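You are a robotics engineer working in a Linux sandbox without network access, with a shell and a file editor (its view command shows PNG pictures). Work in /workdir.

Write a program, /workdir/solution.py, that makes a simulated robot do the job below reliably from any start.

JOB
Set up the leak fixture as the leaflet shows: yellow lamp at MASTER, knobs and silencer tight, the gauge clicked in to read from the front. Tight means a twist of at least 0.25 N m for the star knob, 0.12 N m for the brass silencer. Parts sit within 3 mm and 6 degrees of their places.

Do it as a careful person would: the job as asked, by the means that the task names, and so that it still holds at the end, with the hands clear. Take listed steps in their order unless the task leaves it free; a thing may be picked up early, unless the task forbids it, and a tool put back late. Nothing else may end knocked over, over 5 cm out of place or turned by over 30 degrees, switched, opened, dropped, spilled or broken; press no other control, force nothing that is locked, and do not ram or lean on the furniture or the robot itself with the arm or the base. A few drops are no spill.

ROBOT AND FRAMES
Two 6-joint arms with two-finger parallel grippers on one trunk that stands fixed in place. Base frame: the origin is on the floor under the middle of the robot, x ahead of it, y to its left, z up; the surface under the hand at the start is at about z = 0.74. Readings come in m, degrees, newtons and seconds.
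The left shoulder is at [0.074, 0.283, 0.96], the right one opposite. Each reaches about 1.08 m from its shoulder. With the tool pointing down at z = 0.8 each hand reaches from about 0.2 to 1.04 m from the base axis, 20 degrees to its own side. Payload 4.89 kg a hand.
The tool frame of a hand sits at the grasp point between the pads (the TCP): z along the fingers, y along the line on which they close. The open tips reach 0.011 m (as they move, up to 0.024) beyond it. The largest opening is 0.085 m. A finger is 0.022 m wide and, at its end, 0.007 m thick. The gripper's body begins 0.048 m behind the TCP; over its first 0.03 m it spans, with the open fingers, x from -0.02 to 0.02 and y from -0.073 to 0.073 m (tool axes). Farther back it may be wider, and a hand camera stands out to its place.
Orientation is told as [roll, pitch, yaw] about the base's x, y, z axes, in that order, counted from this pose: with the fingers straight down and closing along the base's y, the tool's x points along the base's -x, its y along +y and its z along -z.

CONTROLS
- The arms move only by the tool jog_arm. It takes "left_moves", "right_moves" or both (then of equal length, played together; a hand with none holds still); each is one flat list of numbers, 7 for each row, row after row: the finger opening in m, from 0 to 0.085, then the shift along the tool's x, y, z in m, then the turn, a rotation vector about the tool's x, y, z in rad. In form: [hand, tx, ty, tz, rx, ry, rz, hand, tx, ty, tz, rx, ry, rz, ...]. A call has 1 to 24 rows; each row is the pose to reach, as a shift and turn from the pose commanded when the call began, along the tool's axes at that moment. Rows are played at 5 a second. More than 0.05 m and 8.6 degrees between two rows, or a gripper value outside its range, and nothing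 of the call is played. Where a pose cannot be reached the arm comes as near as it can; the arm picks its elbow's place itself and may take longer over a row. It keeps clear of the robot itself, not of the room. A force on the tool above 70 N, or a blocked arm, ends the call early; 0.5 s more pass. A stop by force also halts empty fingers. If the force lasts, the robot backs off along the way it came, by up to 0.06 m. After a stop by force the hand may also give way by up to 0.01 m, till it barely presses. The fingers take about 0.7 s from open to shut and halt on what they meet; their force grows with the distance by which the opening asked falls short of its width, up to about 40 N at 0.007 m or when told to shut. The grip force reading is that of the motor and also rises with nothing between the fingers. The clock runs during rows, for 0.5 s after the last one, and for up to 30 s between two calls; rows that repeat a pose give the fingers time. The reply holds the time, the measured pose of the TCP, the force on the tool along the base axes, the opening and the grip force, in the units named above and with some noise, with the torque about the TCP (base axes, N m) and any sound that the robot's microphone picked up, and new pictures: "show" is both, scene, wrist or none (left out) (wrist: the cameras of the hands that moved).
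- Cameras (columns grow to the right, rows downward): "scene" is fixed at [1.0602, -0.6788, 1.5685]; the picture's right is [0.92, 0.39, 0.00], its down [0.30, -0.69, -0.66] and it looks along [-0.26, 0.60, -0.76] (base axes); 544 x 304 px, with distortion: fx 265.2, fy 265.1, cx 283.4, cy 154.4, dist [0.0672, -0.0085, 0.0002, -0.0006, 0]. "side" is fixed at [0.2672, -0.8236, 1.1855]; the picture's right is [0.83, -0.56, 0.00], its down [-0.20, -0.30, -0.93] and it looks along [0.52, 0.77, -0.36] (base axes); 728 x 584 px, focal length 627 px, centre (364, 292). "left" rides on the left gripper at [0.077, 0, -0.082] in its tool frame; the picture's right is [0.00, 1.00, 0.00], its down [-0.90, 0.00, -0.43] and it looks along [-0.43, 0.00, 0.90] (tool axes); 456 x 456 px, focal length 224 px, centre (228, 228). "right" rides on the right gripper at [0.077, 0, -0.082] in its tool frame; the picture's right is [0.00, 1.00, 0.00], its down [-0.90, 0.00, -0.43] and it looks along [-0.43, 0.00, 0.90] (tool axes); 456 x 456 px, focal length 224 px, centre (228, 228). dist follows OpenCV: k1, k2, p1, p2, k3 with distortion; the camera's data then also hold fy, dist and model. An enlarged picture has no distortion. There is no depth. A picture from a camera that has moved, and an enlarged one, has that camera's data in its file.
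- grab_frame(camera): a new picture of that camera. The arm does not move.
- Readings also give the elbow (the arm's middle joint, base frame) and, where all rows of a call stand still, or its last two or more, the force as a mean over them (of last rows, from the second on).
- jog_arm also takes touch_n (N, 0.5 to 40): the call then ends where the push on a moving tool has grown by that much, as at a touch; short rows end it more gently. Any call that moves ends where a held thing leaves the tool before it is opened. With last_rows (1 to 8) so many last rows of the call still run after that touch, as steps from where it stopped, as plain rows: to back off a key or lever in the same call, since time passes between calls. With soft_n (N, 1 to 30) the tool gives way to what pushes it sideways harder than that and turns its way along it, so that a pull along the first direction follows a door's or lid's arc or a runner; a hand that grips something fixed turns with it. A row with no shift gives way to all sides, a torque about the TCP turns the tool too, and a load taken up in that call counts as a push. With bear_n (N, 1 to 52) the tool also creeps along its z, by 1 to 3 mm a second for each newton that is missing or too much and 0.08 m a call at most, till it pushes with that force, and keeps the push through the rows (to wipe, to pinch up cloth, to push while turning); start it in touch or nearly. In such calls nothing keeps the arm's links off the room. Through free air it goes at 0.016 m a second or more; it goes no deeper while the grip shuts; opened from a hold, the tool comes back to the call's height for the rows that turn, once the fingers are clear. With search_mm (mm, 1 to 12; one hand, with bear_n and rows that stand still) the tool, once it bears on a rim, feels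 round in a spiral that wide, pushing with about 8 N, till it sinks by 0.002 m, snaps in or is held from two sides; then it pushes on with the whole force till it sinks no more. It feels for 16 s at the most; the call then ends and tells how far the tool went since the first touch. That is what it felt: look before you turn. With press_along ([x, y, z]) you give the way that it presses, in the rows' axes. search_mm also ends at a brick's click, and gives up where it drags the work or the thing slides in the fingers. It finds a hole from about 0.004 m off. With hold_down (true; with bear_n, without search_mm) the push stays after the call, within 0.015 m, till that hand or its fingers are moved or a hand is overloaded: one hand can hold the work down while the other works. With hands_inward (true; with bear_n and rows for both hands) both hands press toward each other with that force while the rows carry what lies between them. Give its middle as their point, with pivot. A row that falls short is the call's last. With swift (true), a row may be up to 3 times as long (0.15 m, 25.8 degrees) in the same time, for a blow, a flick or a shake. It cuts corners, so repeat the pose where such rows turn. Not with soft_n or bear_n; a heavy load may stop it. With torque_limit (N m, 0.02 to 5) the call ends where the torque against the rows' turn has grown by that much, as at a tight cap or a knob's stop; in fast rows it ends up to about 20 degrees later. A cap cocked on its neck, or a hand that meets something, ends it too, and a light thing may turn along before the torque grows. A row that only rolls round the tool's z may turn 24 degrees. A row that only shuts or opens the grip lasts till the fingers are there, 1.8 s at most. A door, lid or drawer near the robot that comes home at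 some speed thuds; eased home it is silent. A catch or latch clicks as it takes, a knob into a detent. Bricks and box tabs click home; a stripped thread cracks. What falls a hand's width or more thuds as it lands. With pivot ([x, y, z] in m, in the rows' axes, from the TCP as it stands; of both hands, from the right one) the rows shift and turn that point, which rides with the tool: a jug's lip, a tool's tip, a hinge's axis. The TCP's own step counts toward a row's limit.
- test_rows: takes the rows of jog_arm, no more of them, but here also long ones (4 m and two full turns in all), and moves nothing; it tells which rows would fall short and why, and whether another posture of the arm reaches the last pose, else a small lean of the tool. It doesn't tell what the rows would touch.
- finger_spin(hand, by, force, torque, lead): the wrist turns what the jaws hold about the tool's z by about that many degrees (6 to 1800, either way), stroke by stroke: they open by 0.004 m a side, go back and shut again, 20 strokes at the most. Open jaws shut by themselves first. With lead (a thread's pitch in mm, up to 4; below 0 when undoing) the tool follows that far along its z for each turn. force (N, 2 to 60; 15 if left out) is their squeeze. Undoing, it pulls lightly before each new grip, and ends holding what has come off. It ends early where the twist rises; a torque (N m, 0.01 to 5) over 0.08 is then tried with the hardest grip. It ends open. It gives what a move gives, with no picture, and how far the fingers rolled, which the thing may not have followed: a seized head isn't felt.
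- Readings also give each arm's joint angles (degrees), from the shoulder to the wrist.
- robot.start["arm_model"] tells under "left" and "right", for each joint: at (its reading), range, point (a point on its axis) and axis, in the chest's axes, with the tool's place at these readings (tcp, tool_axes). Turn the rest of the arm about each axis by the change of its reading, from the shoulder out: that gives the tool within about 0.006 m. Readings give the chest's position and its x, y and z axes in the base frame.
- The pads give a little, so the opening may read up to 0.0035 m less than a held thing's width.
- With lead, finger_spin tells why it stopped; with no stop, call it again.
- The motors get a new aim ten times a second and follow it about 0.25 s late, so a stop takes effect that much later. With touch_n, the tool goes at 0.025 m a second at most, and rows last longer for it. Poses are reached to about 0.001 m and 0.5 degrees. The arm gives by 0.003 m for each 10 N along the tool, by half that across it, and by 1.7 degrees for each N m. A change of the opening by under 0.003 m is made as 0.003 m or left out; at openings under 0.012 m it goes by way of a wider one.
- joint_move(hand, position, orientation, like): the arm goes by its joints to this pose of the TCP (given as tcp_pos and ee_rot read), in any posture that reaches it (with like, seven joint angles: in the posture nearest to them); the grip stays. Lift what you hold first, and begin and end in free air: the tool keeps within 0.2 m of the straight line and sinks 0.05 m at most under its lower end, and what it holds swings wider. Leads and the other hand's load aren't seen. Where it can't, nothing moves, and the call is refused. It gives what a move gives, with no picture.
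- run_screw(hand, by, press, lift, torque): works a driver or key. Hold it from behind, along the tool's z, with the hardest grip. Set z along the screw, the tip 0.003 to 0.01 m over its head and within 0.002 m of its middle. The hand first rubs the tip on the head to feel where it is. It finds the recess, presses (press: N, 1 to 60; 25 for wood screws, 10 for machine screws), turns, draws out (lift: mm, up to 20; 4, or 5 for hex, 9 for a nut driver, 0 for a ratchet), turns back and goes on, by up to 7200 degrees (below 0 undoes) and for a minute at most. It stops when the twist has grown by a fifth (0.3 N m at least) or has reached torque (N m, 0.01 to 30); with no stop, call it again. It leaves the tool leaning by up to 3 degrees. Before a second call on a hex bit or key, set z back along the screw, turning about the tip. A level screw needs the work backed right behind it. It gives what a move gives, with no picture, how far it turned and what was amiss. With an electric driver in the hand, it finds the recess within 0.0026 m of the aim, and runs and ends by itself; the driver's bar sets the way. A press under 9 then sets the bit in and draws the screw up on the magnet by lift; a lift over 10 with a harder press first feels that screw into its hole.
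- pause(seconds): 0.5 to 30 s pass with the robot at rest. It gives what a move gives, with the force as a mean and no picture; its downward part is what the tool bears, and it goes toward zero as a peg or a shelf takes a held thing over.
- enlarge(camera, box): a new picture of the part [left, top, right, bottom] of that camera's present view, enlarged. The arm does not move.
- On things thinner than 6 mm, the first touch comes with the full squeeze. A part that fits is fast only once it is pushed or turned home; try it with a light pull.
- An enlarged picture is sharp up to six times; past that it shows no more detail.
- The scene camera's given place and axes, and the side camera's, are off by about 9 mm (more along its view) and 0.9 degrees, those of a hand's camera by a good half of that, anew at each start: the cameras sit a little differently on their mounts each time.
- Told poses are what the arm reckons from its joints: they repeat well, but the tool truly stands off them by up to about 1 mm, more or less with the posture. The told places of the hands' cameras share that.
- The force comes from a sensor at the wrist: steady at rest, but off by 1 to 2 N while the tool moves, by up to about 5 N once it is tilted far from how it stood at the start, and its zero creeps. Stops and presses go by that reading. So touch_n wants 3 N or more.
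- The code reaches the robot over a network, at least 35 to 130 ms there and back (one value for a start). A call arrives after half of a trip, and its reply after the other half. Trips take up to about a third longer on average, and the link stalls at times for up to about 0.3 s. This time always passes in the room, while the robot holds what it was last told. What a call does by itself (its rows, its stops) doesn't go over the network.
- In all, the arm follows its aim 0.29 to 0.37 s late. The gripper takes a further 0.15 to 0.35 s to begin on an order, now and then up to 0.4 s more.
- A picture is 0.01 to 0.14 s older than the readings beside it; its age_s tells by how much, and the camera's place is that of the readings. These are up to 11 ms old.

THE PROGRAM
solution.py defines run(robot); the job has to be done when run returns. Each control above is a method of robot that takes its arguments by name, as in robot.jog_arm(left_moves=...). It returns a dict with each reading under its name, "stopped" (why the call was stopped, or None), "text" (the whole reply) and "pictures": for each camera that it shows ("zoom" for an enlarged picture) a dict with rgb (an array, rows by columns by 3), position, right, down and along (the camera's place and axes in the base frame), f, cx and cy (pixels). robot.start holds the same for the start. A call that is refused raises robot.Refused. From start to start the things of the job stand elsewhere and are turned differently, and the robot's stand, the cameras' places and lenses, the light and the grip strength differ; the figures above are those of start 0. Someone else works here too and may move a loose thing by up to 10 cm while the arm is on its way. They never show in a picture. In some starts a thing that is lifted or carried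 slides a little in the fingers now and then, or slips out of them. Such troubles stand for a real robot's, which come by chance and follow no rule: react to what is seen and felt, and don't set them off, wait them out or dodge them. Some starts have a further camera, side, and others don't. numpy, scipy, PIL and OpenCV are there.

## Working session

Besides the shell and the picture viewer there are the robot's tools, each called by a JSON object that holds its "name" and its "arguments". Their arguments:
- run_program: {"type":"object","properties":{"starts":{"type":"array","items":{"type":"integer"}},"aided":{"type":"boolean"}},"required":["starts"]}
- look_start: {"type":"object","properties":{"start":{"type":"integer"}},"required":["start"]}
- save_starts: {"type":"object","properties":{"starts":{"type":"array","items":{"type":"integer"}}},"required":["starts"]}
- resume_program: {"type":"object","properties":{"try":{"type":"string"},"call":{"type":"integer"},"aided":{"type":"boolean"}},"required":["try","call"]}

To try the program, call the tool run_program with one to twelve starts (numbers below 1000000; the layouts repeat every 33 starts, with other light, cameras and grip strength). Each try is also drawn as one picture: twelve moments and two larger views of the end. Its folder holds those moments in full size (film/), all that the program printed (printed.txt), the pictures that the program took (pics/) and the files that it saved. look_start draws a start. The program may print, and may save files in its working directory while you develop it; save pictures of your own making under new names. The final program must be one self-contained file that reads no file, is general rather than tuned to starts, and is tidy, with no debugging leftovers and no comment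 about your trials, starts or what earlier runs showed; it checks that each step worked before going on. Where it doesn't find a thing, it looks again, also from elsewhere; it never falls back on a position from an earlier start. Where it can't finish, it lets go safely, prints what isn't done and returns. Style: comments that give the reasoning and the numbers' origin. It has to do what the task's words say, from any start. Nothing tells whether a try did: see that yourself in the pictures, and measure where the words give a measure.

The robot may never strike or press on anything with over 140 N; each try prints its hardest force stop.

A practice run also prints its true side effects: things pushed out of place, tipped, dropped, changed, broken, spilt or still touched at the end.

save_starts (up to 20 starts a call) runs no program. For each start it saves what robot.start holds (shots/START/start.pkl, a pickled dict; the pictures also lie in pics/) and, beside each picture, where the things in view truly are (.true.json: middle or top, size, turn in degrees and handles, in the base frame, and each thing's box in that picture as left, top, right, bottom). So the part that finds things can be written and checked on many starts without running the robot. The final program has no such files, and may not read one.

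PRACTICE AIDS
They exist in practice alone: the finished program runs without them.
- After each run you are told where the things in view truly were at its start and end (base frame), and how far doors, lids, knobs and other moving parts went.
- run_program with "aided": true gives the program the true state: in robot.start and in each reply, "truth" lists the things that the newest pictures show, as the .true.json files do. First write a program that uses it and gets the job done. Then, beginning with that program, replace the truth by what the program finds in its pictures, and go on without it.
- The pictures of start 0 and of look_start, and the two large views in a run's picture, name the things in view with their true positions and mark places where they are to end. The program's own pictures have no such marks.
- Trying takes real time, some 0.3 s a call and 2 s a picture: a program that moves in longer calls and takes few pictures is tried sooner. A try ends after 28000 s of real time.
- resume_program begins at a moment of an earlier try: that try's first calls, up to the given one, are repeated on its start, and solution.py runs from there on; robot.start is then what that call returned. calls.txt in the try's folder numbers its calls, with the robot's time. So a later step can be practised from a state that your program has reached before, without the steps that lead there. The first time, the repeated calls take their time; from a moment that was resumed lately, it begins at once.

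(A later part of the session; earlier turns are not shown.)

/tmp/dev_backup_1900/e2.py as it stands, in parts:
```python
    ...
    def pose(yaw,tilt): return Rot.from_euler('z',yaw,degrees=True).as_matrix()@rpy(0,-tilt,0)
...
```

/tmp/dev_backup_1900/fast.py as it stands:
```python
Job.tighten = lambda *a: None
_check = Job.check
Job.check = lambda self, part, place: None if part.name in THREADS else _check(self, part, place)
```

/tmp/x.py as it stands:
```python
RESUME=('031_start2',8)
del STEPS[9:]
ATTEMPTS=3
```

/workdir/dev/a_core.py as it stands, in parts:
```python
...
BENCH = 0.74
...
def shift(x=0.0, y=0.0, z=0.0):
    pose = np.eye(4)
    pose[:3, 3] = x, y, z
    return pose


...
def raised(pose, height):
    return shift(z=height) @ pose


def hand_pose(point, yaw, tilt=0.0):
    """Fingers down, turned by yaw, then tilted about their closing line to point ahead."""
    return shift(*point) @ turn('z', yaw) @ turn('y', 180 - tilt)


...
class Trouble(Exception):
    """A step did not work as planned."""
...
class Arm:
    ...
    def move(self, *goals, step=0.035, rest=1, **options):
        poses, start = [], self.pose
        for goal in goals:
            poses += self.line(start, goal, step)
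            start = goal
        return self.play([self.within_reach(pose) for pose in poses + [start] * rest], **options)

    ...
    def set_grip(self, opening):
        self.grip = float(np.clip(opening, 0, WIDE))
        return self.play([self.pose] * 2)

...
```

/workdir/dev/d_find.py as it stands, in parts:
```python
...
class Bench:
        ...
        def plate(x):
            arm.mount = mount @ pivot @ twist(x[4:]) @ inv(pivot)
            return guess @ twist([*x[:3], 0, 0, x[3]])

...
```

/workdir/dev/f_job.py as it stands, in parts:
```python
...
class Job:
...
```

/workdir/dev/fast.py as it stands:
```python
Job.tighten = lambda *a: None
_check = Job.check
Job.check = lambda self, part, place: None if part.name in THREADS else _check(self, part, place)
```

```bash
cd /workdir/dev; cat > behind.py <<'E'
_slid = Job.has_slid; DONE = set()
def has_slid(self):
    arm, part, grip, width = self.load
    if self.n not in DONE and arm.pose[0, 3] > 0.8 and part.name != 'bar':
        DONE.add(self.n)
        y = arm.pose[1, 3] * 0.7 + 0.3 * arm.plate[1, 3]
        goal = hand_pose((arm.plate[0, 3] + 0.085, y, 0.86), 0, 35)
        arm.move(raised(arm.pose, 0.04), raised(goal, 0.03), goal, step=0.02)
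        arm.set_grip(width + 0.02); arm.move(shift(-0.05, 0, 0.05) @ arm.pose); arm.set_grip(0)
        print('DROPPED at', np.round(arm.pose[:3, 3], 3))
        part.pose = shift(*goal[:2, 3], BENCH); self.load = None
        raise Trouble('dropped on purpose')
    return _slid(self)
Job.has_slid = has_slid
ATTEMPTS = 4
E
grep -n "STATE" ../runs/033_start9/printed.txt | tr '\n' ' '; (cat fast.py behind.py; printf "RESUME=('033_start9',9)\n") > /tmp/x.py; ./mk /tmp/x.py
```

```text
18:STATE 0 call 34 29:STATE 1 call 57 40:STATE 2 call 79 53:STATE 3 call 106 66:STATE 4 call 132 76:STATE 5 call 149 86:STATE 6 call 168 96:STATE 7 call 190 106:STATE 8 call 210 116:STATE 9 call 232 150:STATE 10 call 316 188:STATE 11 call 401 200:STATE 12 call 427 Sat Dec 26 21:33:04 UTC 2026
```

{"name": "resume_program", "arguments": {"try": "033_start9", "call": 232, "aided": true}}

```text
start 9: the program ran to its end; ended at 1090 s after 256 calls; force stops 1, the hardest at 70 N; side effects: none; picture: runs/035_start9/film.png
truly, at the start (base frame, m): nylon nest middle [0.554, 0.196, 0.755], turned 98.0 degrees; seal ring middle [0.625, -0.307, 0.754], turned -95.0 degrees; master marker lamp middle [0.726, -0.077, 0.753], turned -73.0 degrees; test bell middle [0.688, 0.408, 0.758], turned 87.0 degrees; nylon nest middle [0.584, -0.008, 0.755], turned 53.0 degrees; seal ring middle [0.618, -0.396, 0.754], turned -95.0 degrees; marker lamp middle [0.74, 0.03, 0.753], turned 114.0 degrees; test bell middle [0.791, 0.232, 0.758], turned 0.0 degrees; clamp bar middle [0.648, -0.238, 0.747], turned 0.0 degrees; star knob middle [0.707, -0.394, 0.752], turned -120.0 degrees; star knob middle [0.815, -0.323, 0.752], turned 67.0 degrees; pressure gauge middle [1.018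, 0.39, 0.761], turned -39.0 degrees; brass silencer middle [0.921, 0.227, 0.773], turned -85.0 degrees; fittings holder middle [0.918, 0.263, 0.75], turned -85.0 degrees; seal rest middle [0.621, -0.351, 0.746], turned -95.0 degrees
truly, at the end (base frame, m): nylon nest middle [0.89, -0.005, 0.77], turned 93.0 degrees; seal ring middle [0.89, -0.005, 0.776], turned -76.0 degrees; master marker lamp middle [0.891, -0.005, 0.787], turned -62.0 degrees; test bell middle [0.89, -0.005, 0.797], turned 39.0 degrees; nylon nest middle [0.89, -0.095, 0.77], turned 71.0 degrees; seal ring middle [0.889, -0.095, 0.776], turned -109.0 degrees; marker lamp middle [0.89, -0.095, 0.787], turned 126.0 degrees; test bell middle [0.889, -0.094, 0.797], turned -25.0 degrees; clamp bar middle [0.89, -0.05, 0.822], turned 90.0 degrees; star knob middle [0.707, -0.394, 0.752], turned -120.0 degrees; star knob middle [0.969, 0.01, 0.755], turned 154.0 degrees; pressure gauge middle [1.018, 0.39, 0.761], turned -39.0 degrees; brass silencer middle [0.921, 0.227, 0.773], turned -85.0 degrees; seal rest middle [0.621, -0.351, 0.746], turned -95.0 degrees
0.8] -2.32 45.03 0.77 [array([0.97 , 0.028, 0.765]), array([0.968, 0.032, 0.765])] | truth-believed [-1.  -1.3  0.1] yaw 151.0 tilt 45
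   [927.1] left p=[971.6  28.3 793.2] w=0.0 gf=26.1 F=[ 1.4 -0.5  1. ] M=[ 0.07  0.18 -0.04] stop=stopped in row 15 (left hand): the force on the tool changed by as much as was asked; the  heard=None
[933.6] dragged [20.7 77.3  0. ] 
[938.8] hunt knob [0.9855 0.0794 0.765 ] [0.968 0.024 0.765] 
[945.2] examine knob [1.  0.  0.8] 106.53 45.30 0.79 [array([0.968, 0.024, 0.765]), array([0.968, 0.026, 0.765])] | truth-believed [-0.8 -0.5  0.2] yaw 152.0 tilt 45
   [961.3] left p=[971.6  23.2 793.7] w=0.0 gf=32.9 F=[ 1.6 -0.3  1.5] M=[ 0.04  0.22 -0.07] stop=stopped in row 15 (left hand): the force on the tool changed by as much as was asked; the  heard=None
[968.1] dragged [20.7 77.3  0. ] 
[973.4] hunt knob [0.9853 0.0746 0.765 ] [0.97  0.026 0.765] 
[979.8] examine knob [1.  0.  0.8] 63.25 48.25 0.79 [array([0.97 , 0.026, 0.765]), array([0.97 , 0.028, 0.765])] | truth-believed [-1.2 -1.2 -0.3] yaw 153.0 tilt 48
   [998.6] left p=[972.4  23.9 793.9] w=0.0 gf=35.8 F=[ 1.9 -0.1  0.9] M=[ 0.04  0.28 -0.08] stop=stopped in row 15 (left hand): the force on the tool changed by as much as was asked; the  heard=None
   [1002.1] left p=[982.8  67.  766. ] w=0.0 gf=35.6 F=[ 1.  -0.7  0.9] M=[ 0.04  0.25 -0.07] stop=stopped in row 15 (left hand): the force on the tool passed its limit at 70 N (the reading heard=None
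[1003.2] dragged [20.7 77.3  0. ] 
[1008.4] hunt knob [0.9867 0.0753 0.765 ] [0.968 0.024 0.765] 
[1014.8] examine knob [1.  0.  0.8] 106.23 44.95 0.75 [array([0.968, 0.024, 0.765]), array([0.968, 0.026, 0.765])] | truth-believed [-0.9 -0.5  0.1] yaw 152.0 tilt 45
   [1033.3] left p=[971.7  23.5 789.9] w=0.0 gf=35.2 F=[0.8 0.1 2.1] M=[ 0.01  0.2  -0.06] stop=stopped in row 16 (left hand): the force on the tool changed by as much as was asked; the  heard=None
[1039.9] dragged [20.7 77.3  0. ] 
[1045.2] hunt knob [0.9854 0.0746 0.765 ] [0.968 0.02  0.765] 
[1051.6] examine knob [1.  0.  0.8] 107.59 45.53 0.74 [array([0.968, 0.018, 0.765]), array([0.968, 0.02 , 0.765])] | truth-believed [-1.  -0.6  0.2] yaw 153.0 tilt 45
   [1069.9] left p=[967.   18.4 789.9] w=0.0 gf=36.1 F=[ 2.4 -0.6  2.8] M=[ 0.08  0.44 -0.04] stop=stopped in row 16 (left hand): the force on the tool changed by as much as was asked; the  heard=None
[1076.5] dragged [20.7 77.3  0. ] 
Stopped: the knob could not be fitted. Not done: knob, knob, gauge, silencer
```

```bash
cd /workdir; cut -c1-200 runs/035_start9/printed.txt | sed 's/\[array.*|/|/' | head -120; ls runs/035_start9/pics | wc -l
```

```text
[455.8] ===== knob 112 
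STATE 9 call 232
[461.0] inspect knob [ 0.812 -0.32   0.74 ] [ 0.8146 -0.3226  0.74  ] 37.26 0.00 0.92 | truth-believed [ 3. -3.  0.] yaw 67.0 tilt 0
[461.0] leg 9.30 right -4.74 20.00 False 
[464.8] hover knob [0.  0.1 0. ] -0.18 0.85 | truth-believed [ 0.4 -0.4  0. ] yaw 67.0 tilt 0
DROPPED at [0.924 0.028 0.91 ]
knob: dropped on purpose
[510.7] inspect knob [0.9743 0.0273 0.74  ] [0.9722 0.0165 0.74  ] -2.69 0.00 0.00 | truth-believed [-10.3 -18.3   3. ] yaw 151.0 tilt 45
[513.9] hunt knob [0.9743 0.0273 0.765 ] [0.962 0.01  0.765] 
[520.4] examine knob [1.  0.  0.8] -119.48 44.77 0.63 | truth-believed [-1.4 -1.1  0.1] yaw 151.0 tilt 45
   [541.5] left p=[966.3  13.2 801.2] w=0.0 gf=34.1 F=[ 1.7 -0.2  2.1] M=[0.07 0.28 0.  ] stop=stopped in row 12 (left hand): the force on the tool changed by as much as was asked; the  heard=None
[548.0] dragged [20.7 77.3  0. ] 
[553.2] hunt knob [0.9799 0.0642 0.765 ] [0.97  0.034 0.765] 
[559.6] examine knob [1.  0.  0.8] 67.91 45.41 0.78 | truth-believed [-1.1 -1.1  0.2] yaw 159.0 tilt 45
   [581.2] left p=[973.7  31.8 793.1] w=0.0 gf=27.7 F=[ 1.8 -0.4  1. ] M=[ 0.08  0.3  -0.08] stop=stopped in row 15 (left hand): the force on the tool changed by as much as was asked; the  heard=None
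[587.7] dragged [ 0. 80.  0.] 
[593.3] hunt knob [0.9731 0.0851 0.765 ] [0.972 0.034 0.765] 
[599.7] examine knob [1.  0.  0.8] 68.72 48.06 0.81 | truth-believed [-0.4 -0.8 -0.4] yaw 159.0 tilt 48
   [620.0] left p=[975.4  33.2 794.2] w=0.0 gf=34.3 F=[1.3 0.  1.5] M=[ 0.03  0.24 -0.03] stop=stopped in row 15 (left hand): the force on the tool changed by as much as was asked; the  heard=None
[626.6] dragged [ 0. 80.  0.] 
[631.8] hunt knob [0.9744 0.0858 0.765 ] [0.97  0.034 0.765] 
[638.2] examine knob [1.  0.  0.8] 67.34 45.18 0.75 | truth-believed [-1.2 -0.9  0.2] yaw 158.0 tilt 45
   [659.9] left p=[973.4  31.6 793.7] w=0.0 gf=35.0 F=[ 1.4 -1.   1.9] M=[ 0.16  0.21 -0.03] stop=stopped in row 15 (left hand): the force on the tool changed by as much as was asked; the  heard=None
[666.4] dragged [ 0. 80.  0.] 
[672.0] hunt knob [0.9732 0.0849 0.765 ] [0.972 0.034 0.765] 
[678.4] examine knob [1.  0.  0.8] 68.17 48.11 0.81 | truth-believed [-0.7 -0.4 -0.4] yaw 159.0 tilt 48
   [697.9] left p=[975.6  32.5 793.2] w=0.0 gf=34.1 F=[ 1.2 -0.5  1.8] M=[0.07 0.24 0.  ] stop=stopped in row 16 (left hand): the force on the tool changed by as much as was asked; the  heard=None
[704.5] dragged [ 0. 80.  0.] 
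[712.6] hunt knob [0.9747 0.0854 0.765 ] [0.97  0.034 0.765] 
[719.0] examine knob [1.  0.  0.8] 67.06 45.68 0.77 | truth-believed [-1.3 -0.8  0.2] yaw 158.0 tilt 45
   [739.2] left p=[973.4  31.8 792.9] w=0.0 gf=32.0 F=[ 1.6 -0.9  2.1] M=[0.13 0.3  0.  ] stop=stopped in row 15 (left hand): the force on the tool changed by as much as was asked; the  heard=None
[745.8] dragged [ 0. 80.  0.] 
[750.9] hunt knob [0.9733 0.0848 0.765 ] [0.97  0.032 0.765] 
[757.3] examine knob [1.  0.  0.8] 67.64 45.01 0.77 | truth-believed [-1.5 -0.5  0.1] yaw 158.0 tilt 45
   [776.0] left p=[974.   31.6 793.6] w=0.0 gf=35.4 F=[ 1.2 -0.9  1.8] M=[0.11 0.19 0.03] stop=stopped in row 15 (left hand): the force on the tool changed by as much as was asked; the  heard=None
[782.5] dragged [ 0. 80.  0.] 
[787.7] hunt knob [0.9735 0.0845 0.765 ] [0.97  0.032 0.765] 
[794.1] examine knob [1.  0.  0.8] 67.46 45.15 0.73 | truth-believed [-1.3 -0.7  0.2] yaw 158.0 tilt 45
   [814.5] left p=[973.5  31.6 793.6] w=0.0 gf=33.5 F=[ 1.7 -0.6  1.5] M=[ 0.09  0.22 -0.02] stop=stopped in row 15 (left hand): the force on the tool changed by as much as was asked; the  heard=None
[821.0] dragged [ 0. 80.  0.] 
[826.2] hunt knob [0.9733 0.0847 0.765 ] [0.972 0.034 0.765] 
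[832.6] examine knob [1.  0.  0.8] 11.04 48.13 0.81 | truth-believed [-0.6 -1.4 -0.4] yaw 159.0 tilt 48
   [851.0] left p=[974.8  32.7 793.8] w=0.0 gf=34.9 F=[ 1.8 -0.5  1.3] M=[ 0.07  0.29 -0.01] stop=stopped in row 15 (left hand): the force on the tool changed by as much as was asked; the  heard=None
[857.6] dragged [ 0. 80.  0.] 
[862.7] hunt knob [0.9746 0.0854 0.765 ] [0.97  0.032 0.765] 
[869.1] examine knob [1.  0.  0.8] 4.45 45.63 0.77 | truth-believed [-1.1 -0.6  0.2] yaw 158.0 tilt 45
   [887.5] left p=[973.8  31.5 793.4] w=0.0 gf=36.0 F=[ 1.7 -1.   1.2] M=[ 0.15  0.26 -0.07] stop=stopped in row 15 (left hand): the force on the tool changed by as much as was asked; the  heard=None
[894.0] dragged [ 0. 80.  0.] 
[902.5] hunt knob [0.9731 0.0846 0.765 ] [0.968 0.03  0.765] 
[908.9] examine knob [1.  0.  0.8] -2.32 45.03 0.77 | truth-believed [-1.  -1.3  0.1] yaw 151.0 tilt 45
   [927.1] left p=[971.6  28.3 793.2] w=0.0 gf=26.1 F=[ 1.4 -0.5  1. ] M=[ 0.07  0.18 -0.04] stop=stopped in row 15 (left hand): the force on the tool changed by as much as was asked; the  heard=None
[933.6] dragged [20.7 77.3  0. ] 
[938.8] hunt knob [0.9855 0.0794 0.765 ] [0.968 0.024 0.765] 
[945.2] examine knob [1.  0.  0.8] 106.53 45.30 0.79 | truth-believed [-0.8 -0.5  0.2] yaw 152.0 tilt 45
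   [961.3] left p=[971.6  23.2 793.7] w=0.0 gf=32.9 F=[ 1.6 -0.3  1.5] M=[ 0.04  0.22 -0.07] stop=stopped in row 15 (left hand): the force on the tool changed by as much as was asked; the  heard=None
[968.1] dragged [20.7 77.3  0. ] 
[973.4] hunt knob [0.9853 0.0746 0.765 ] [0.97  0.026 0.765] 
[979.8] examine knob [1.  0.  0.8] 63.25 48.25 0.79 | truth-believed [-1.2 -1.2 -0.3] yaw 153.0 tilt 48
   [998.6] left p=[972.4  23.9 793.9] w=0.0 gf=35.8 F=[ 1.9 -0.1  0.9] M=[ 0.04  0.28 -0.08] stop=stopped in row 15 (left hand): the force on the tool changed by as much as was asked; the  heard=None
   [1002.1] left p=[982.8  67.  766. ] w=0.0 gf=35.6 F=[ 1.  -0.7  0.9] M=[ 0.04  0.25 -0.07] stop=stopped in row 15 (left hand): the force on the tool passed its limit at 70 N (the reading heard=None
[1003.2] dragged [20.7 77.3  0. ] 
[1008.4] hunt knob [0.9867 0.0753 0.765 ] [0.968 0.024 0.765] 
[1014.8] examine knob [1.  0.  0.8] 106.23 44.95 0.75 | truth-believed [-0.9 -0.5  0.1] yaw 152.0 tilt 45
   [1033.3] left p=[971.7  23.5 789.9] w=0.0 gf=35.2 F=[0.8 0.1 2.1] M=[ 0.01  0.2  -0.06] stop=stopped in row 16 (left hand): the force on the tool changed by as much as was asked; the  heard=None
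[1039.9] dragged [20.7 77.3  0. ] 
[1045.2] hunt knob [0.9854 0.0746 0.765 ] [0.968 0.02  0.765] 
[1051.6] examine knob [1.  0.  0.8] 107.59 45.53 0.74 | truth-believed [-1.  -0.6  0.2] yaw 153.0 tilt 45
   [1069.9] left p=[967.   18.4 789.9] w=0.0 gf=36.1 F=[ 2.4 -0.6  2.8] M=[ 0.08  0.44 -0.04] stop=stopped in row 16 (left hand): the force on the tool changed by as much as was asked; the  heard=None
[1076.5] dragged [20.7 77.3  0. ] 
Stopped: the knob could not be fitted. Not done: knob, knob, gauge, silencer
166
```

View /workdir/runs/035_start9/film.png

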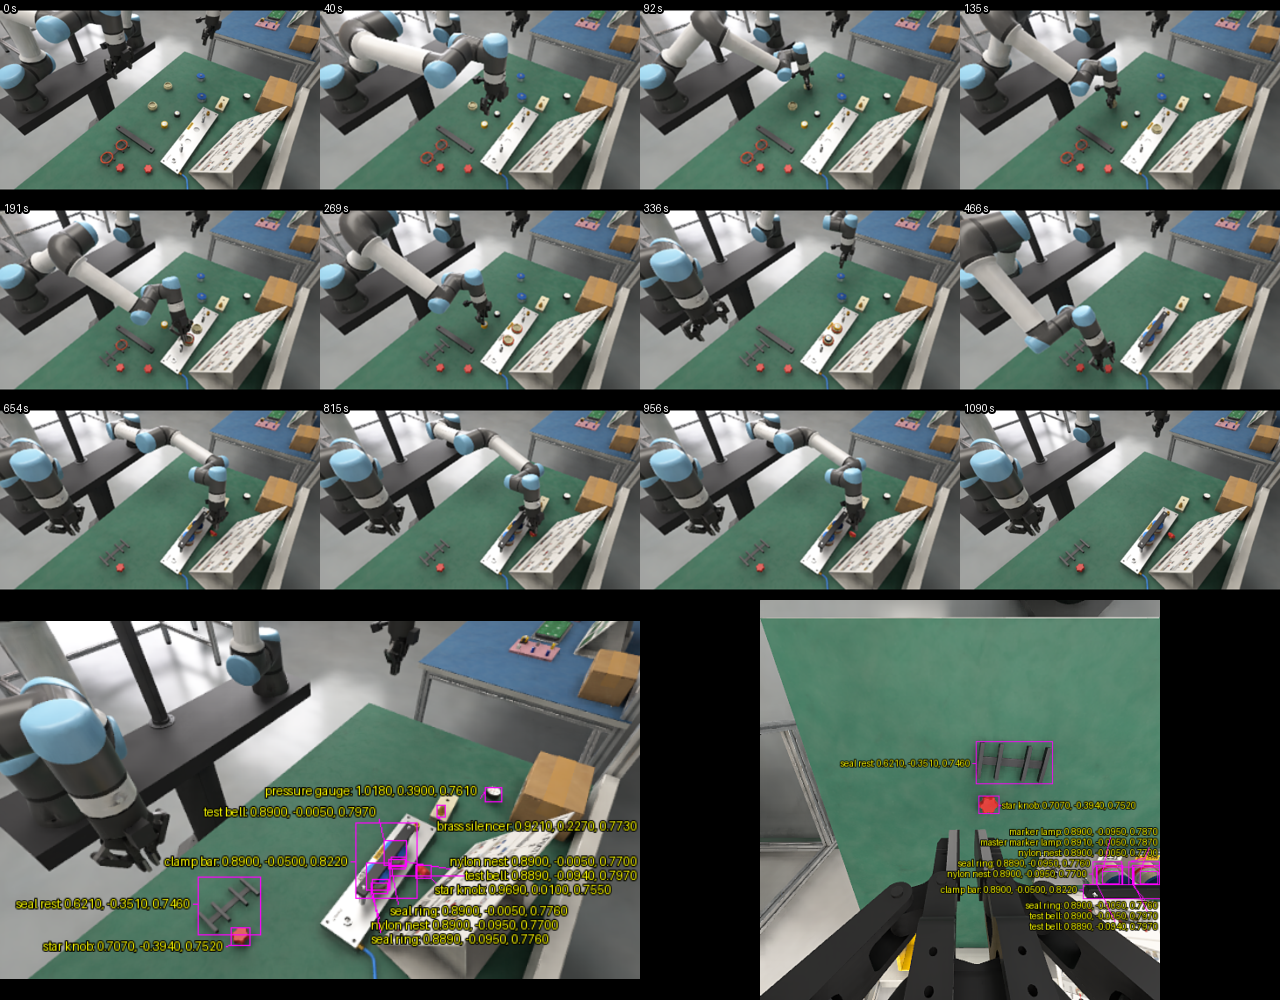

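```bash
cd /workdir; for r in $(grep -l "dragged" runs/0[0-3]*/printed.txt | grep -v 035); do echo "#### $r"; grep -B3 -A4 "dragged" $r/printed.txt | grep "examine\|dragged\|inspect\|leg\|hunt" | sed 's/\[array.*|/|/' | cut -c1-170 | head -24; done
```

```text
#### runs/022_start14/printed.txt
#### runs/023_start14/printed.txt
#### runs/024_start14/printed.txt
#### runs/025_start16/printed.txt
#### runs/031_start0/printed.txt
#### runs/031_start2/printed.txt
#### runs/031_start3/printed.txtgrep: runs/022_start14/printed.txt/printed.txt: Not a directory
grep: runs/023_start14/printed.txt/printed.txt: Not a directory
grep: runs/024_start14/printed.txt/printed.txt: Not a directory
grep: runs/025_start16/printed.txt/printed.txt: Not a directory
grep: runs/031_start0/printed.txt/printed.txt: Not a directory
grep: runs/031_start2/printed.txt/printed.txt: Not a directory
grep: runs/031_start3/printed.txt/printed.txt: Not a directory
```

```bash
cd /workdir/dev; cat replay.py; cat drop.py; cat ed.py
```

```text
"""pairs the close-ups of a run with its log lines"""
from off import *
import off,re
np.set_printoptions(suppress=True,linewidth=200,precision=1)
def records(run):
    D=f'/workdir/runs/{run}'
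    S=pickle.load(open(sorted(glob.glob(D+'/state*.pkl'))[0],'rb'))
    A={}
    for side,(m,p,g) in zip(('left','right'),S['arms']): A[side]=FakeArm(side); A[side].mount,A[side].plate=m,p
    out=[]
    for f in sorted(glob.glob(D+'/fit*.pkl')):
        r=pickle.load(open(f,'rb')); v=View.__new__(View); vars(v).update(r['view']); v.rgb=np.float32(v.rgb); v.arm=A[r['side']]; v.layers={}; v.id=run[-3:]+'/'+os.path.basename(f)[3:-4]
        r['v']=v; out.append(types.SimpleNamespace(**r))
    return out
def state(run,n):
    S=pickle.load(open(f'/workdir/runs/{run}/state{n}.pkl','rb')); arms=[]
    for side,(m,p,g) in zip(('left','right'),S['arms']):
        a=Arm.__new__(Arm); a.side=side; a.sign=1 if side=='left' else -1; a.base=np.array([.06,.42*a.sign,.96]); a.mount,a.plate,a.grip=m,p,g; arms.append(a)
    b=Bench.__new__(Bench); vars(b).update(S['bench']); b.things=[]
    for n,p,l in S['things']: b.things.append(Thing(n,p)); b.things[-1].loose=l
    return b,arms
def mapimg(h,sc=2):
    return cv2.resize(cv2.applyColorMap(np.uint8(np.clip((h-BENCH)*2500,0,255)),cv2.COLORMAP_TURBO)[::-1,::-1],None,fx=sc,fy=sc,interpolation=cv2.INTER_NEAREST)
def exams(pattern):
    out=[]
    for f in sorted(glob.glob(f'/workdir/runs/{pattern}/exam*.pkl')):
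        r=pickle.load(open(f,'rb')); a=FakeArm(r['side']); a.mount=r['mount']; vs=[]
        for d in r['views']:
            v=View.__new__(View); vars(v).update(d); v.rgb=np.float32(v.rgb); v.arm=a; v.layers={}; v.id=f.split('/')[-2][-7:].replace('start','s')+'/'+os.path.basename(f)[4:-4]; vs.append(v)
        r['views']=vs; r['id']=vs[0].id; out.append(types.SimpleNamespace(**r))
    return out
def sheet(ims,cols,size,out='/tmp/a.png'): cv2.imwrite(out,mont([cv2.resize(i,(size,size),interpolation=cv2.INTER_AREA) for i in ims],cols))
import random
DROP = dict(p=0.8, lo=0.45, names=None)
_play = Arm.play; _travel = Job.travel; DONE = set(); PENDING = [None]
def travel(self, arm, goal, rest=1):
    key = self.n
    if self.load and self.load.arm is arm and key not in DONE and goal[0, 3] > 0.75:
        DONE.add(key)
        rnd = random.Random(f'{key} {self.arms[0].plate[1, 3]:.3f} {SEED}')
        if rnd.random() < DROP['p'] and (DROP['names'] is None or self.load.part.name in DROP['names']):
            PENDING[0] = (arm, rnd.uniform(DROP['lo'], 1), self.load.width)
    return _travel(self, arm, goal, rest)
def play(self, poses, *a, **options):
    if PENDING[0] and PENDING[0][0] is self:
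        _, u, width = PENDING[0]; PENDING[0] = None
        k = max(int(u * (len(poses) - 4)) - 2, 0); head = poses[:max(k - 8, 0)]
        if head and (stopped := _play(self, head)): return stopped
        origin = head[-1] if head else self.pose
        tail = list(enumerate(poses))[len(head):k + 4]
        rows = [float(v) for i, pose in tail for v in (self.grip if i < k else min(width + 0.012, WIDE), *untwist(inv(origin) @ pose))]
        self.read(self.robot.jog_arm(**{self.side + '_moves': rows}))
        self.set_grip(0)
        print('DROPPED at', np.round(self.pose[:3, 3], 3), round(u, 2))
        return 'dropped on purpose'
    return _play(self, poses, *a, **options)
Arm.play, Job.travel = play, travel
SEED = 2
def sub(f,a,b):
    s=open(f).read(); assert s.count(a)==1,(f,s.count(a),a); open(f,'w').write(s.replace(a,b))
def between(f,a,b,new):
    s=open(f).read(); i=s.index(a); j=s.index(b,i) if b else len(s); open(f,'w').write(s[:i]+new+s[j:])
```

```bash
cd /workdir; for r in $(grep -l "dragged" runs/0[0-3]*/printed.txt | grep -v 035); do echo "#### $r"; grep -B3 -A4 "dragged" $r | grep "examine\|dragged\|inspect\|leg" | sed 's/\[array.*|/|/' | cut -c1-170 | head -14; done
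```

```text
#### runs/022_start14/printed.txt
[811.9] inspect bell [1.    0.114 0.74 ] [1.0059 0.1177 0.74  ] -0.00 0.00 0.13 | truth-believed [26. 13.  1.] yaw -172.0 tilt 174
[821.4] examine bell [1.  0.1 0.8] -0.02 173.74 0.66 | truth-believed [0.3 0.  0.2] yaw -172.0 tilt 174
[838.4] dragged [-40.   0.   0.] 
[849.7] examine bell [1.  0.1 0.8] 0.04 174.47 0.66 | truth-believed [0.4 0.3 0.3] yaw -171.0 tilt 174
[866.8] dragged [-40.   0.   0.] 
[878.1] examine bell [1.  0.1 0.8] 0.05 175.12 0.66 | truth-believed [0.4 0.4 0.4] yaw -170.0 tilt 175
[895.0] dragged [-40.   0.   0.] 
[906.3] examine bell [1.  0.1 0.8] 0.05 175.62 0.67 | truth-believed [0.6 0.  0.4] yaw -169.0 tilt 176
[923.0] dragged [-40.   0.   0.] 
[934.3] examine bell [1.  0.1 0.8] -0.00 178.26 0.67 | truth-believed [ 0.1  0.8 -0.2] yaw -168.0 tilt 178
[934.3] leg 32.44 left -162.01 38.64 True 
[1101.1] examine bar [ 0.8 -0.   0.7] 91.17 0.00 0.61 | truth-believed [-0.4 -1.4  0. ] yaw 91.0 tilt 0
[1120.6] dragged [-40.   0.   0.] 
[1136.7] inspect bar [ 0.8034 -0.0126  0.74  ] [ 0.81   -0.0151  0.74  ] 92.73 0.00 0.04 | truth-believed [19.6 -1.4  0. ] yaw 91.0 tilt 0
#### runs/023_start14/printed.txt
[1082.8] inspect bar [ 0.65  -0.086  0.74 ] [ 0.65  -0.086  0.74 ] 64.00 0.00 0.00 | truth-believed [173.  72.   0.] yaw 91.0 tilt 0
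[1097.3] examine bar [ 0.8 -0.   0.8] 94.82 17.38 0.72 | truth-believed [-1.3  0.8 -5.6] yaw 91.0 tilt 0
[1122.0] dragged [-40.   0.   0.] 
[1126.6] inspect bar [ 0.7945 -0.0138  0.746 ] [ 0.8044 -0.0145  0.74  ] 92.92 0.00 0.02 | truth-believed [26.7  0.8 -5.6] yaw 91.0 tilt 0
[1138.5] examine bar [ 0.8 -0.   0.8] 96.03 20.69 0.75 | truth-believed [ -0.9   4.1 -10.1] yaw 91.0 tilt 0
[1163.0] dragged [-40.   0.   0.] 
[1167.5] inspect bar [ 0.7938 -0.0168  0.7505] [ 0.8052 -0.0145  0.74  ] 92.06 0.00 0.05 | truth-believed [ 27.1   4.1 -10.1] yaw 91.0 tilt 0
[1179.4] examine bar [ 0.8 -0.   0.7] 90.89 0.00 0.63 | truth-believed [-1.1 -1.   4. ] yaw 91.0 tilt 0
[1207.8] dragged [-37.   15.3   0. ] 
[1217.6] inspect bar [ 0.7982 -0.0023  0.736 ] [ 0.8037 -0.0014  0.74  ] 90.61 0.00 0.39 | truth-believed [  5.8 -10.7  11. ] yaw 90.0 tilt 90
[1229.8] examine bar [ 0.8 -0.   0.8] 89.67 0.00 0.36 | truth-believed [ 6.2 -0.7  0.4] yaw 90.0 tilt 90
#### runs/024_start14/printed.txt
[1097.0] examine bar [ 0.8 -0.   0.7] 91.02 0.00 0.62 | truth-believed [-0.4 -0.4  0. ] yaw 91.0 tilt 0
[1130.3] dragged [-40.   0.   0.] 
[1146.5] inspect bar [ 0.7954 -0.0136  0.74  ] [ 0.7996 -0.015   0.74  ] 90.52 0.00 0.38 | truth-believed [ 8.6 -0.4  7. ] yaw 91.0 tilt 90
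[1168.8] examine bar [ 0.8 -0.   0.8] 119.50 83.54 0.88 | truth-believed [ 0.2  1.2 -8.5] yaw 91.0 tilt 90
[1201.6] dragged [-40.   0.   0.] 
[1215.1] examine bar [ 0.8 -0.   0.7] 90.57 0.00 0.78 | truth-believed [ 0.3 -2.7  0. ] yaw 91.0 tilt 180
[1215.1] leg 10.15 left -89.43 15.00 False 
#### runs/025_start16/printed.txt
[263.6] examine ring [0.9 0.1 0.8] 91.09 27.68 0.94 | truth-believed [1.5 1.2 0.4] yaw -74.0 tilt 27
[284.1] dragged [-37.  -15.3   0. ] 
[302.5] inspect ring [0.8574 0.0769 0.7794] [0.8628 0.0773 0.752 ] -0.00 0.00 0.04 | truth-believed [-0.6  4.9  2.4] yaw -71.0 tilt 46
[324.6] examine ring [0.9 0.1 0.8] -163.50 46.81 0.91 | truth-believed [ 1.7  1.2 -0.7] yaw -71.0 tilt 46
#### runs/031_start0/printed.txt
[344.5] inspect ring [ 0.946 -0.008  0.752] [ 0.9317 -0.0034  0.74  ] -0.00 0.00 0.21 | truth-believed [-55.   11.   28.5] yaw -52.0 tilt 21
[378.0] examine ring [0.9 0.  0.8] 129.43 20.79 0.85 | truth-believed [-0.   1.1  0.1] yaw -52.0 tilt 21
[397.1] dragged [28.3 28.3  0. ] 
[415.9] inspect ring [0.9107 0.0209 0.7805] [0.9083 0.0148 0.74  ] -0.00 0.00 0.22 | truth-believed [-19.8 -18.7   0.1] yaw -52.0 tilt 21
[447.5] examine ring [0.9 0.  0.8] 53.52 20.55 0.92 | truth-believed [-0.   0.4 -1. ] yaw -52.0 tilt 21
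[845.3] inspect bar [ 1.012 -0.036  0.74 ] [ 1.0171 -0.036   0.74  ] 97.40 0.00 0.12 | truth-believed [ 12. -26.   0.] yaw -90.0 tilt 180
[854.8] examine bar [ 1.  -0.1  0.8] -82.63 96.95 0.81 | truth-believed [ 4.5  0.6 -9.8] yaw -90.0 tilt 180
[886.3] dragged [-40.   0.   0.] 
[896.5] examine bar [ 1.  -0.1  0.7] 90.34 0.00 0.87 | truth-believed [-1.8  0.4  0. ] yaw -90.0 tilt 180
[918.1] inspect bar [ 1.0258 -0.0624  0.74  ] [ 1.0255 -0.0634  0.74  ] 90.50 0.00 0.78 | truth-believed [-1.8  0.4  0. ] yaw -90.0 tilt 180
#### runs/031_start2/printed.txt
[338.5] inspect ring [0.8897 0.0037 0.74  ] [0.8867 0.0016 0.74  ] -0.00 0.00 0.09 | truth-believed [ 0.3  2.3 38.5] yaw -35.0 tilt 31
[350.8] examine ring [0.9 0.  0.8] 89.75 30.79 1.00 | truth-believed [-3.  -0.1  2.2] yaw -35.0 tilt 31
[369.8] dragged [28.3 28.3  0. ] 
[396.1] examine ring [0.9 0.  0.8] 59.97 30.39 0.89 | truth-believed [ 0.2  0.1 -1.4] yaw -35.0 tilt 31
[396.1] leg 11.25 right 48.44 22.19 False 
#### runs/031_start3/printed.txt
[383.8] inspect ring [0.9385 0.0356 0.74  ] [0.9342 0.0337 0.752 ] -0.00 0.00 0.08 | truth-believed [ 1.5 -1.6 37.5] yaw -119.0 tilt 34
[393.2] examine ring [0.9 0.  0.8] -124.93 34.06 0.75 | truth-believed [-0.3  0.  -0.1] yaw -119.0 tilt 34
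[412.9] dragged [-28.3 -28.3   0. ] 
[426.1] examine ring [0.9 0.  0.8] -8.73 33.84 0.77 | truth-believed [-0.6  0.3 -0. ] yaw -119.0 tilt 34
[446.9] dragged [-28.3 -28.3   0. ] 
[460.1] examine ring [0.9 0.  0.8] -8.88 34.03 0.77 | truth-believed [-0.5  0.1 -0.1] yaw -119.0 tilt 34
[480.6] dragged [-28.3 -28.3   0. ] 
[493.9] examine ring [0.9 0.  0.8] -125.03 33.88 0.77 | truth-believed [-0.3  0.3 -0.1] yaw -119.0 tilt 34
[514.4] dragged [-28.3 -28.3   0. ] 
[527.7] examine ring [0.9 0.  0.8] 44.85 33.81 0.78 | truth-believed [-0.6  0.2 -0. ] yaw -119.0 tilt 34
[548.6] dragged [-28.3 -28.3   0. ] 
[566.3] examine ring [0.9 0.  0.8] -170.21 33.87 0.77 | truth-believed [-0.7  0.2 -0. ] yaw -119.0 tilt 34
[586.0] dragged [-28.3 -28.3   0. ] 
[599.3] examine ring [0.9 0.  0.8] -170.21 33.90 0.78 | truth-believed [-0.4  0.  -0.1] yaw -119.0 tilt 34
```

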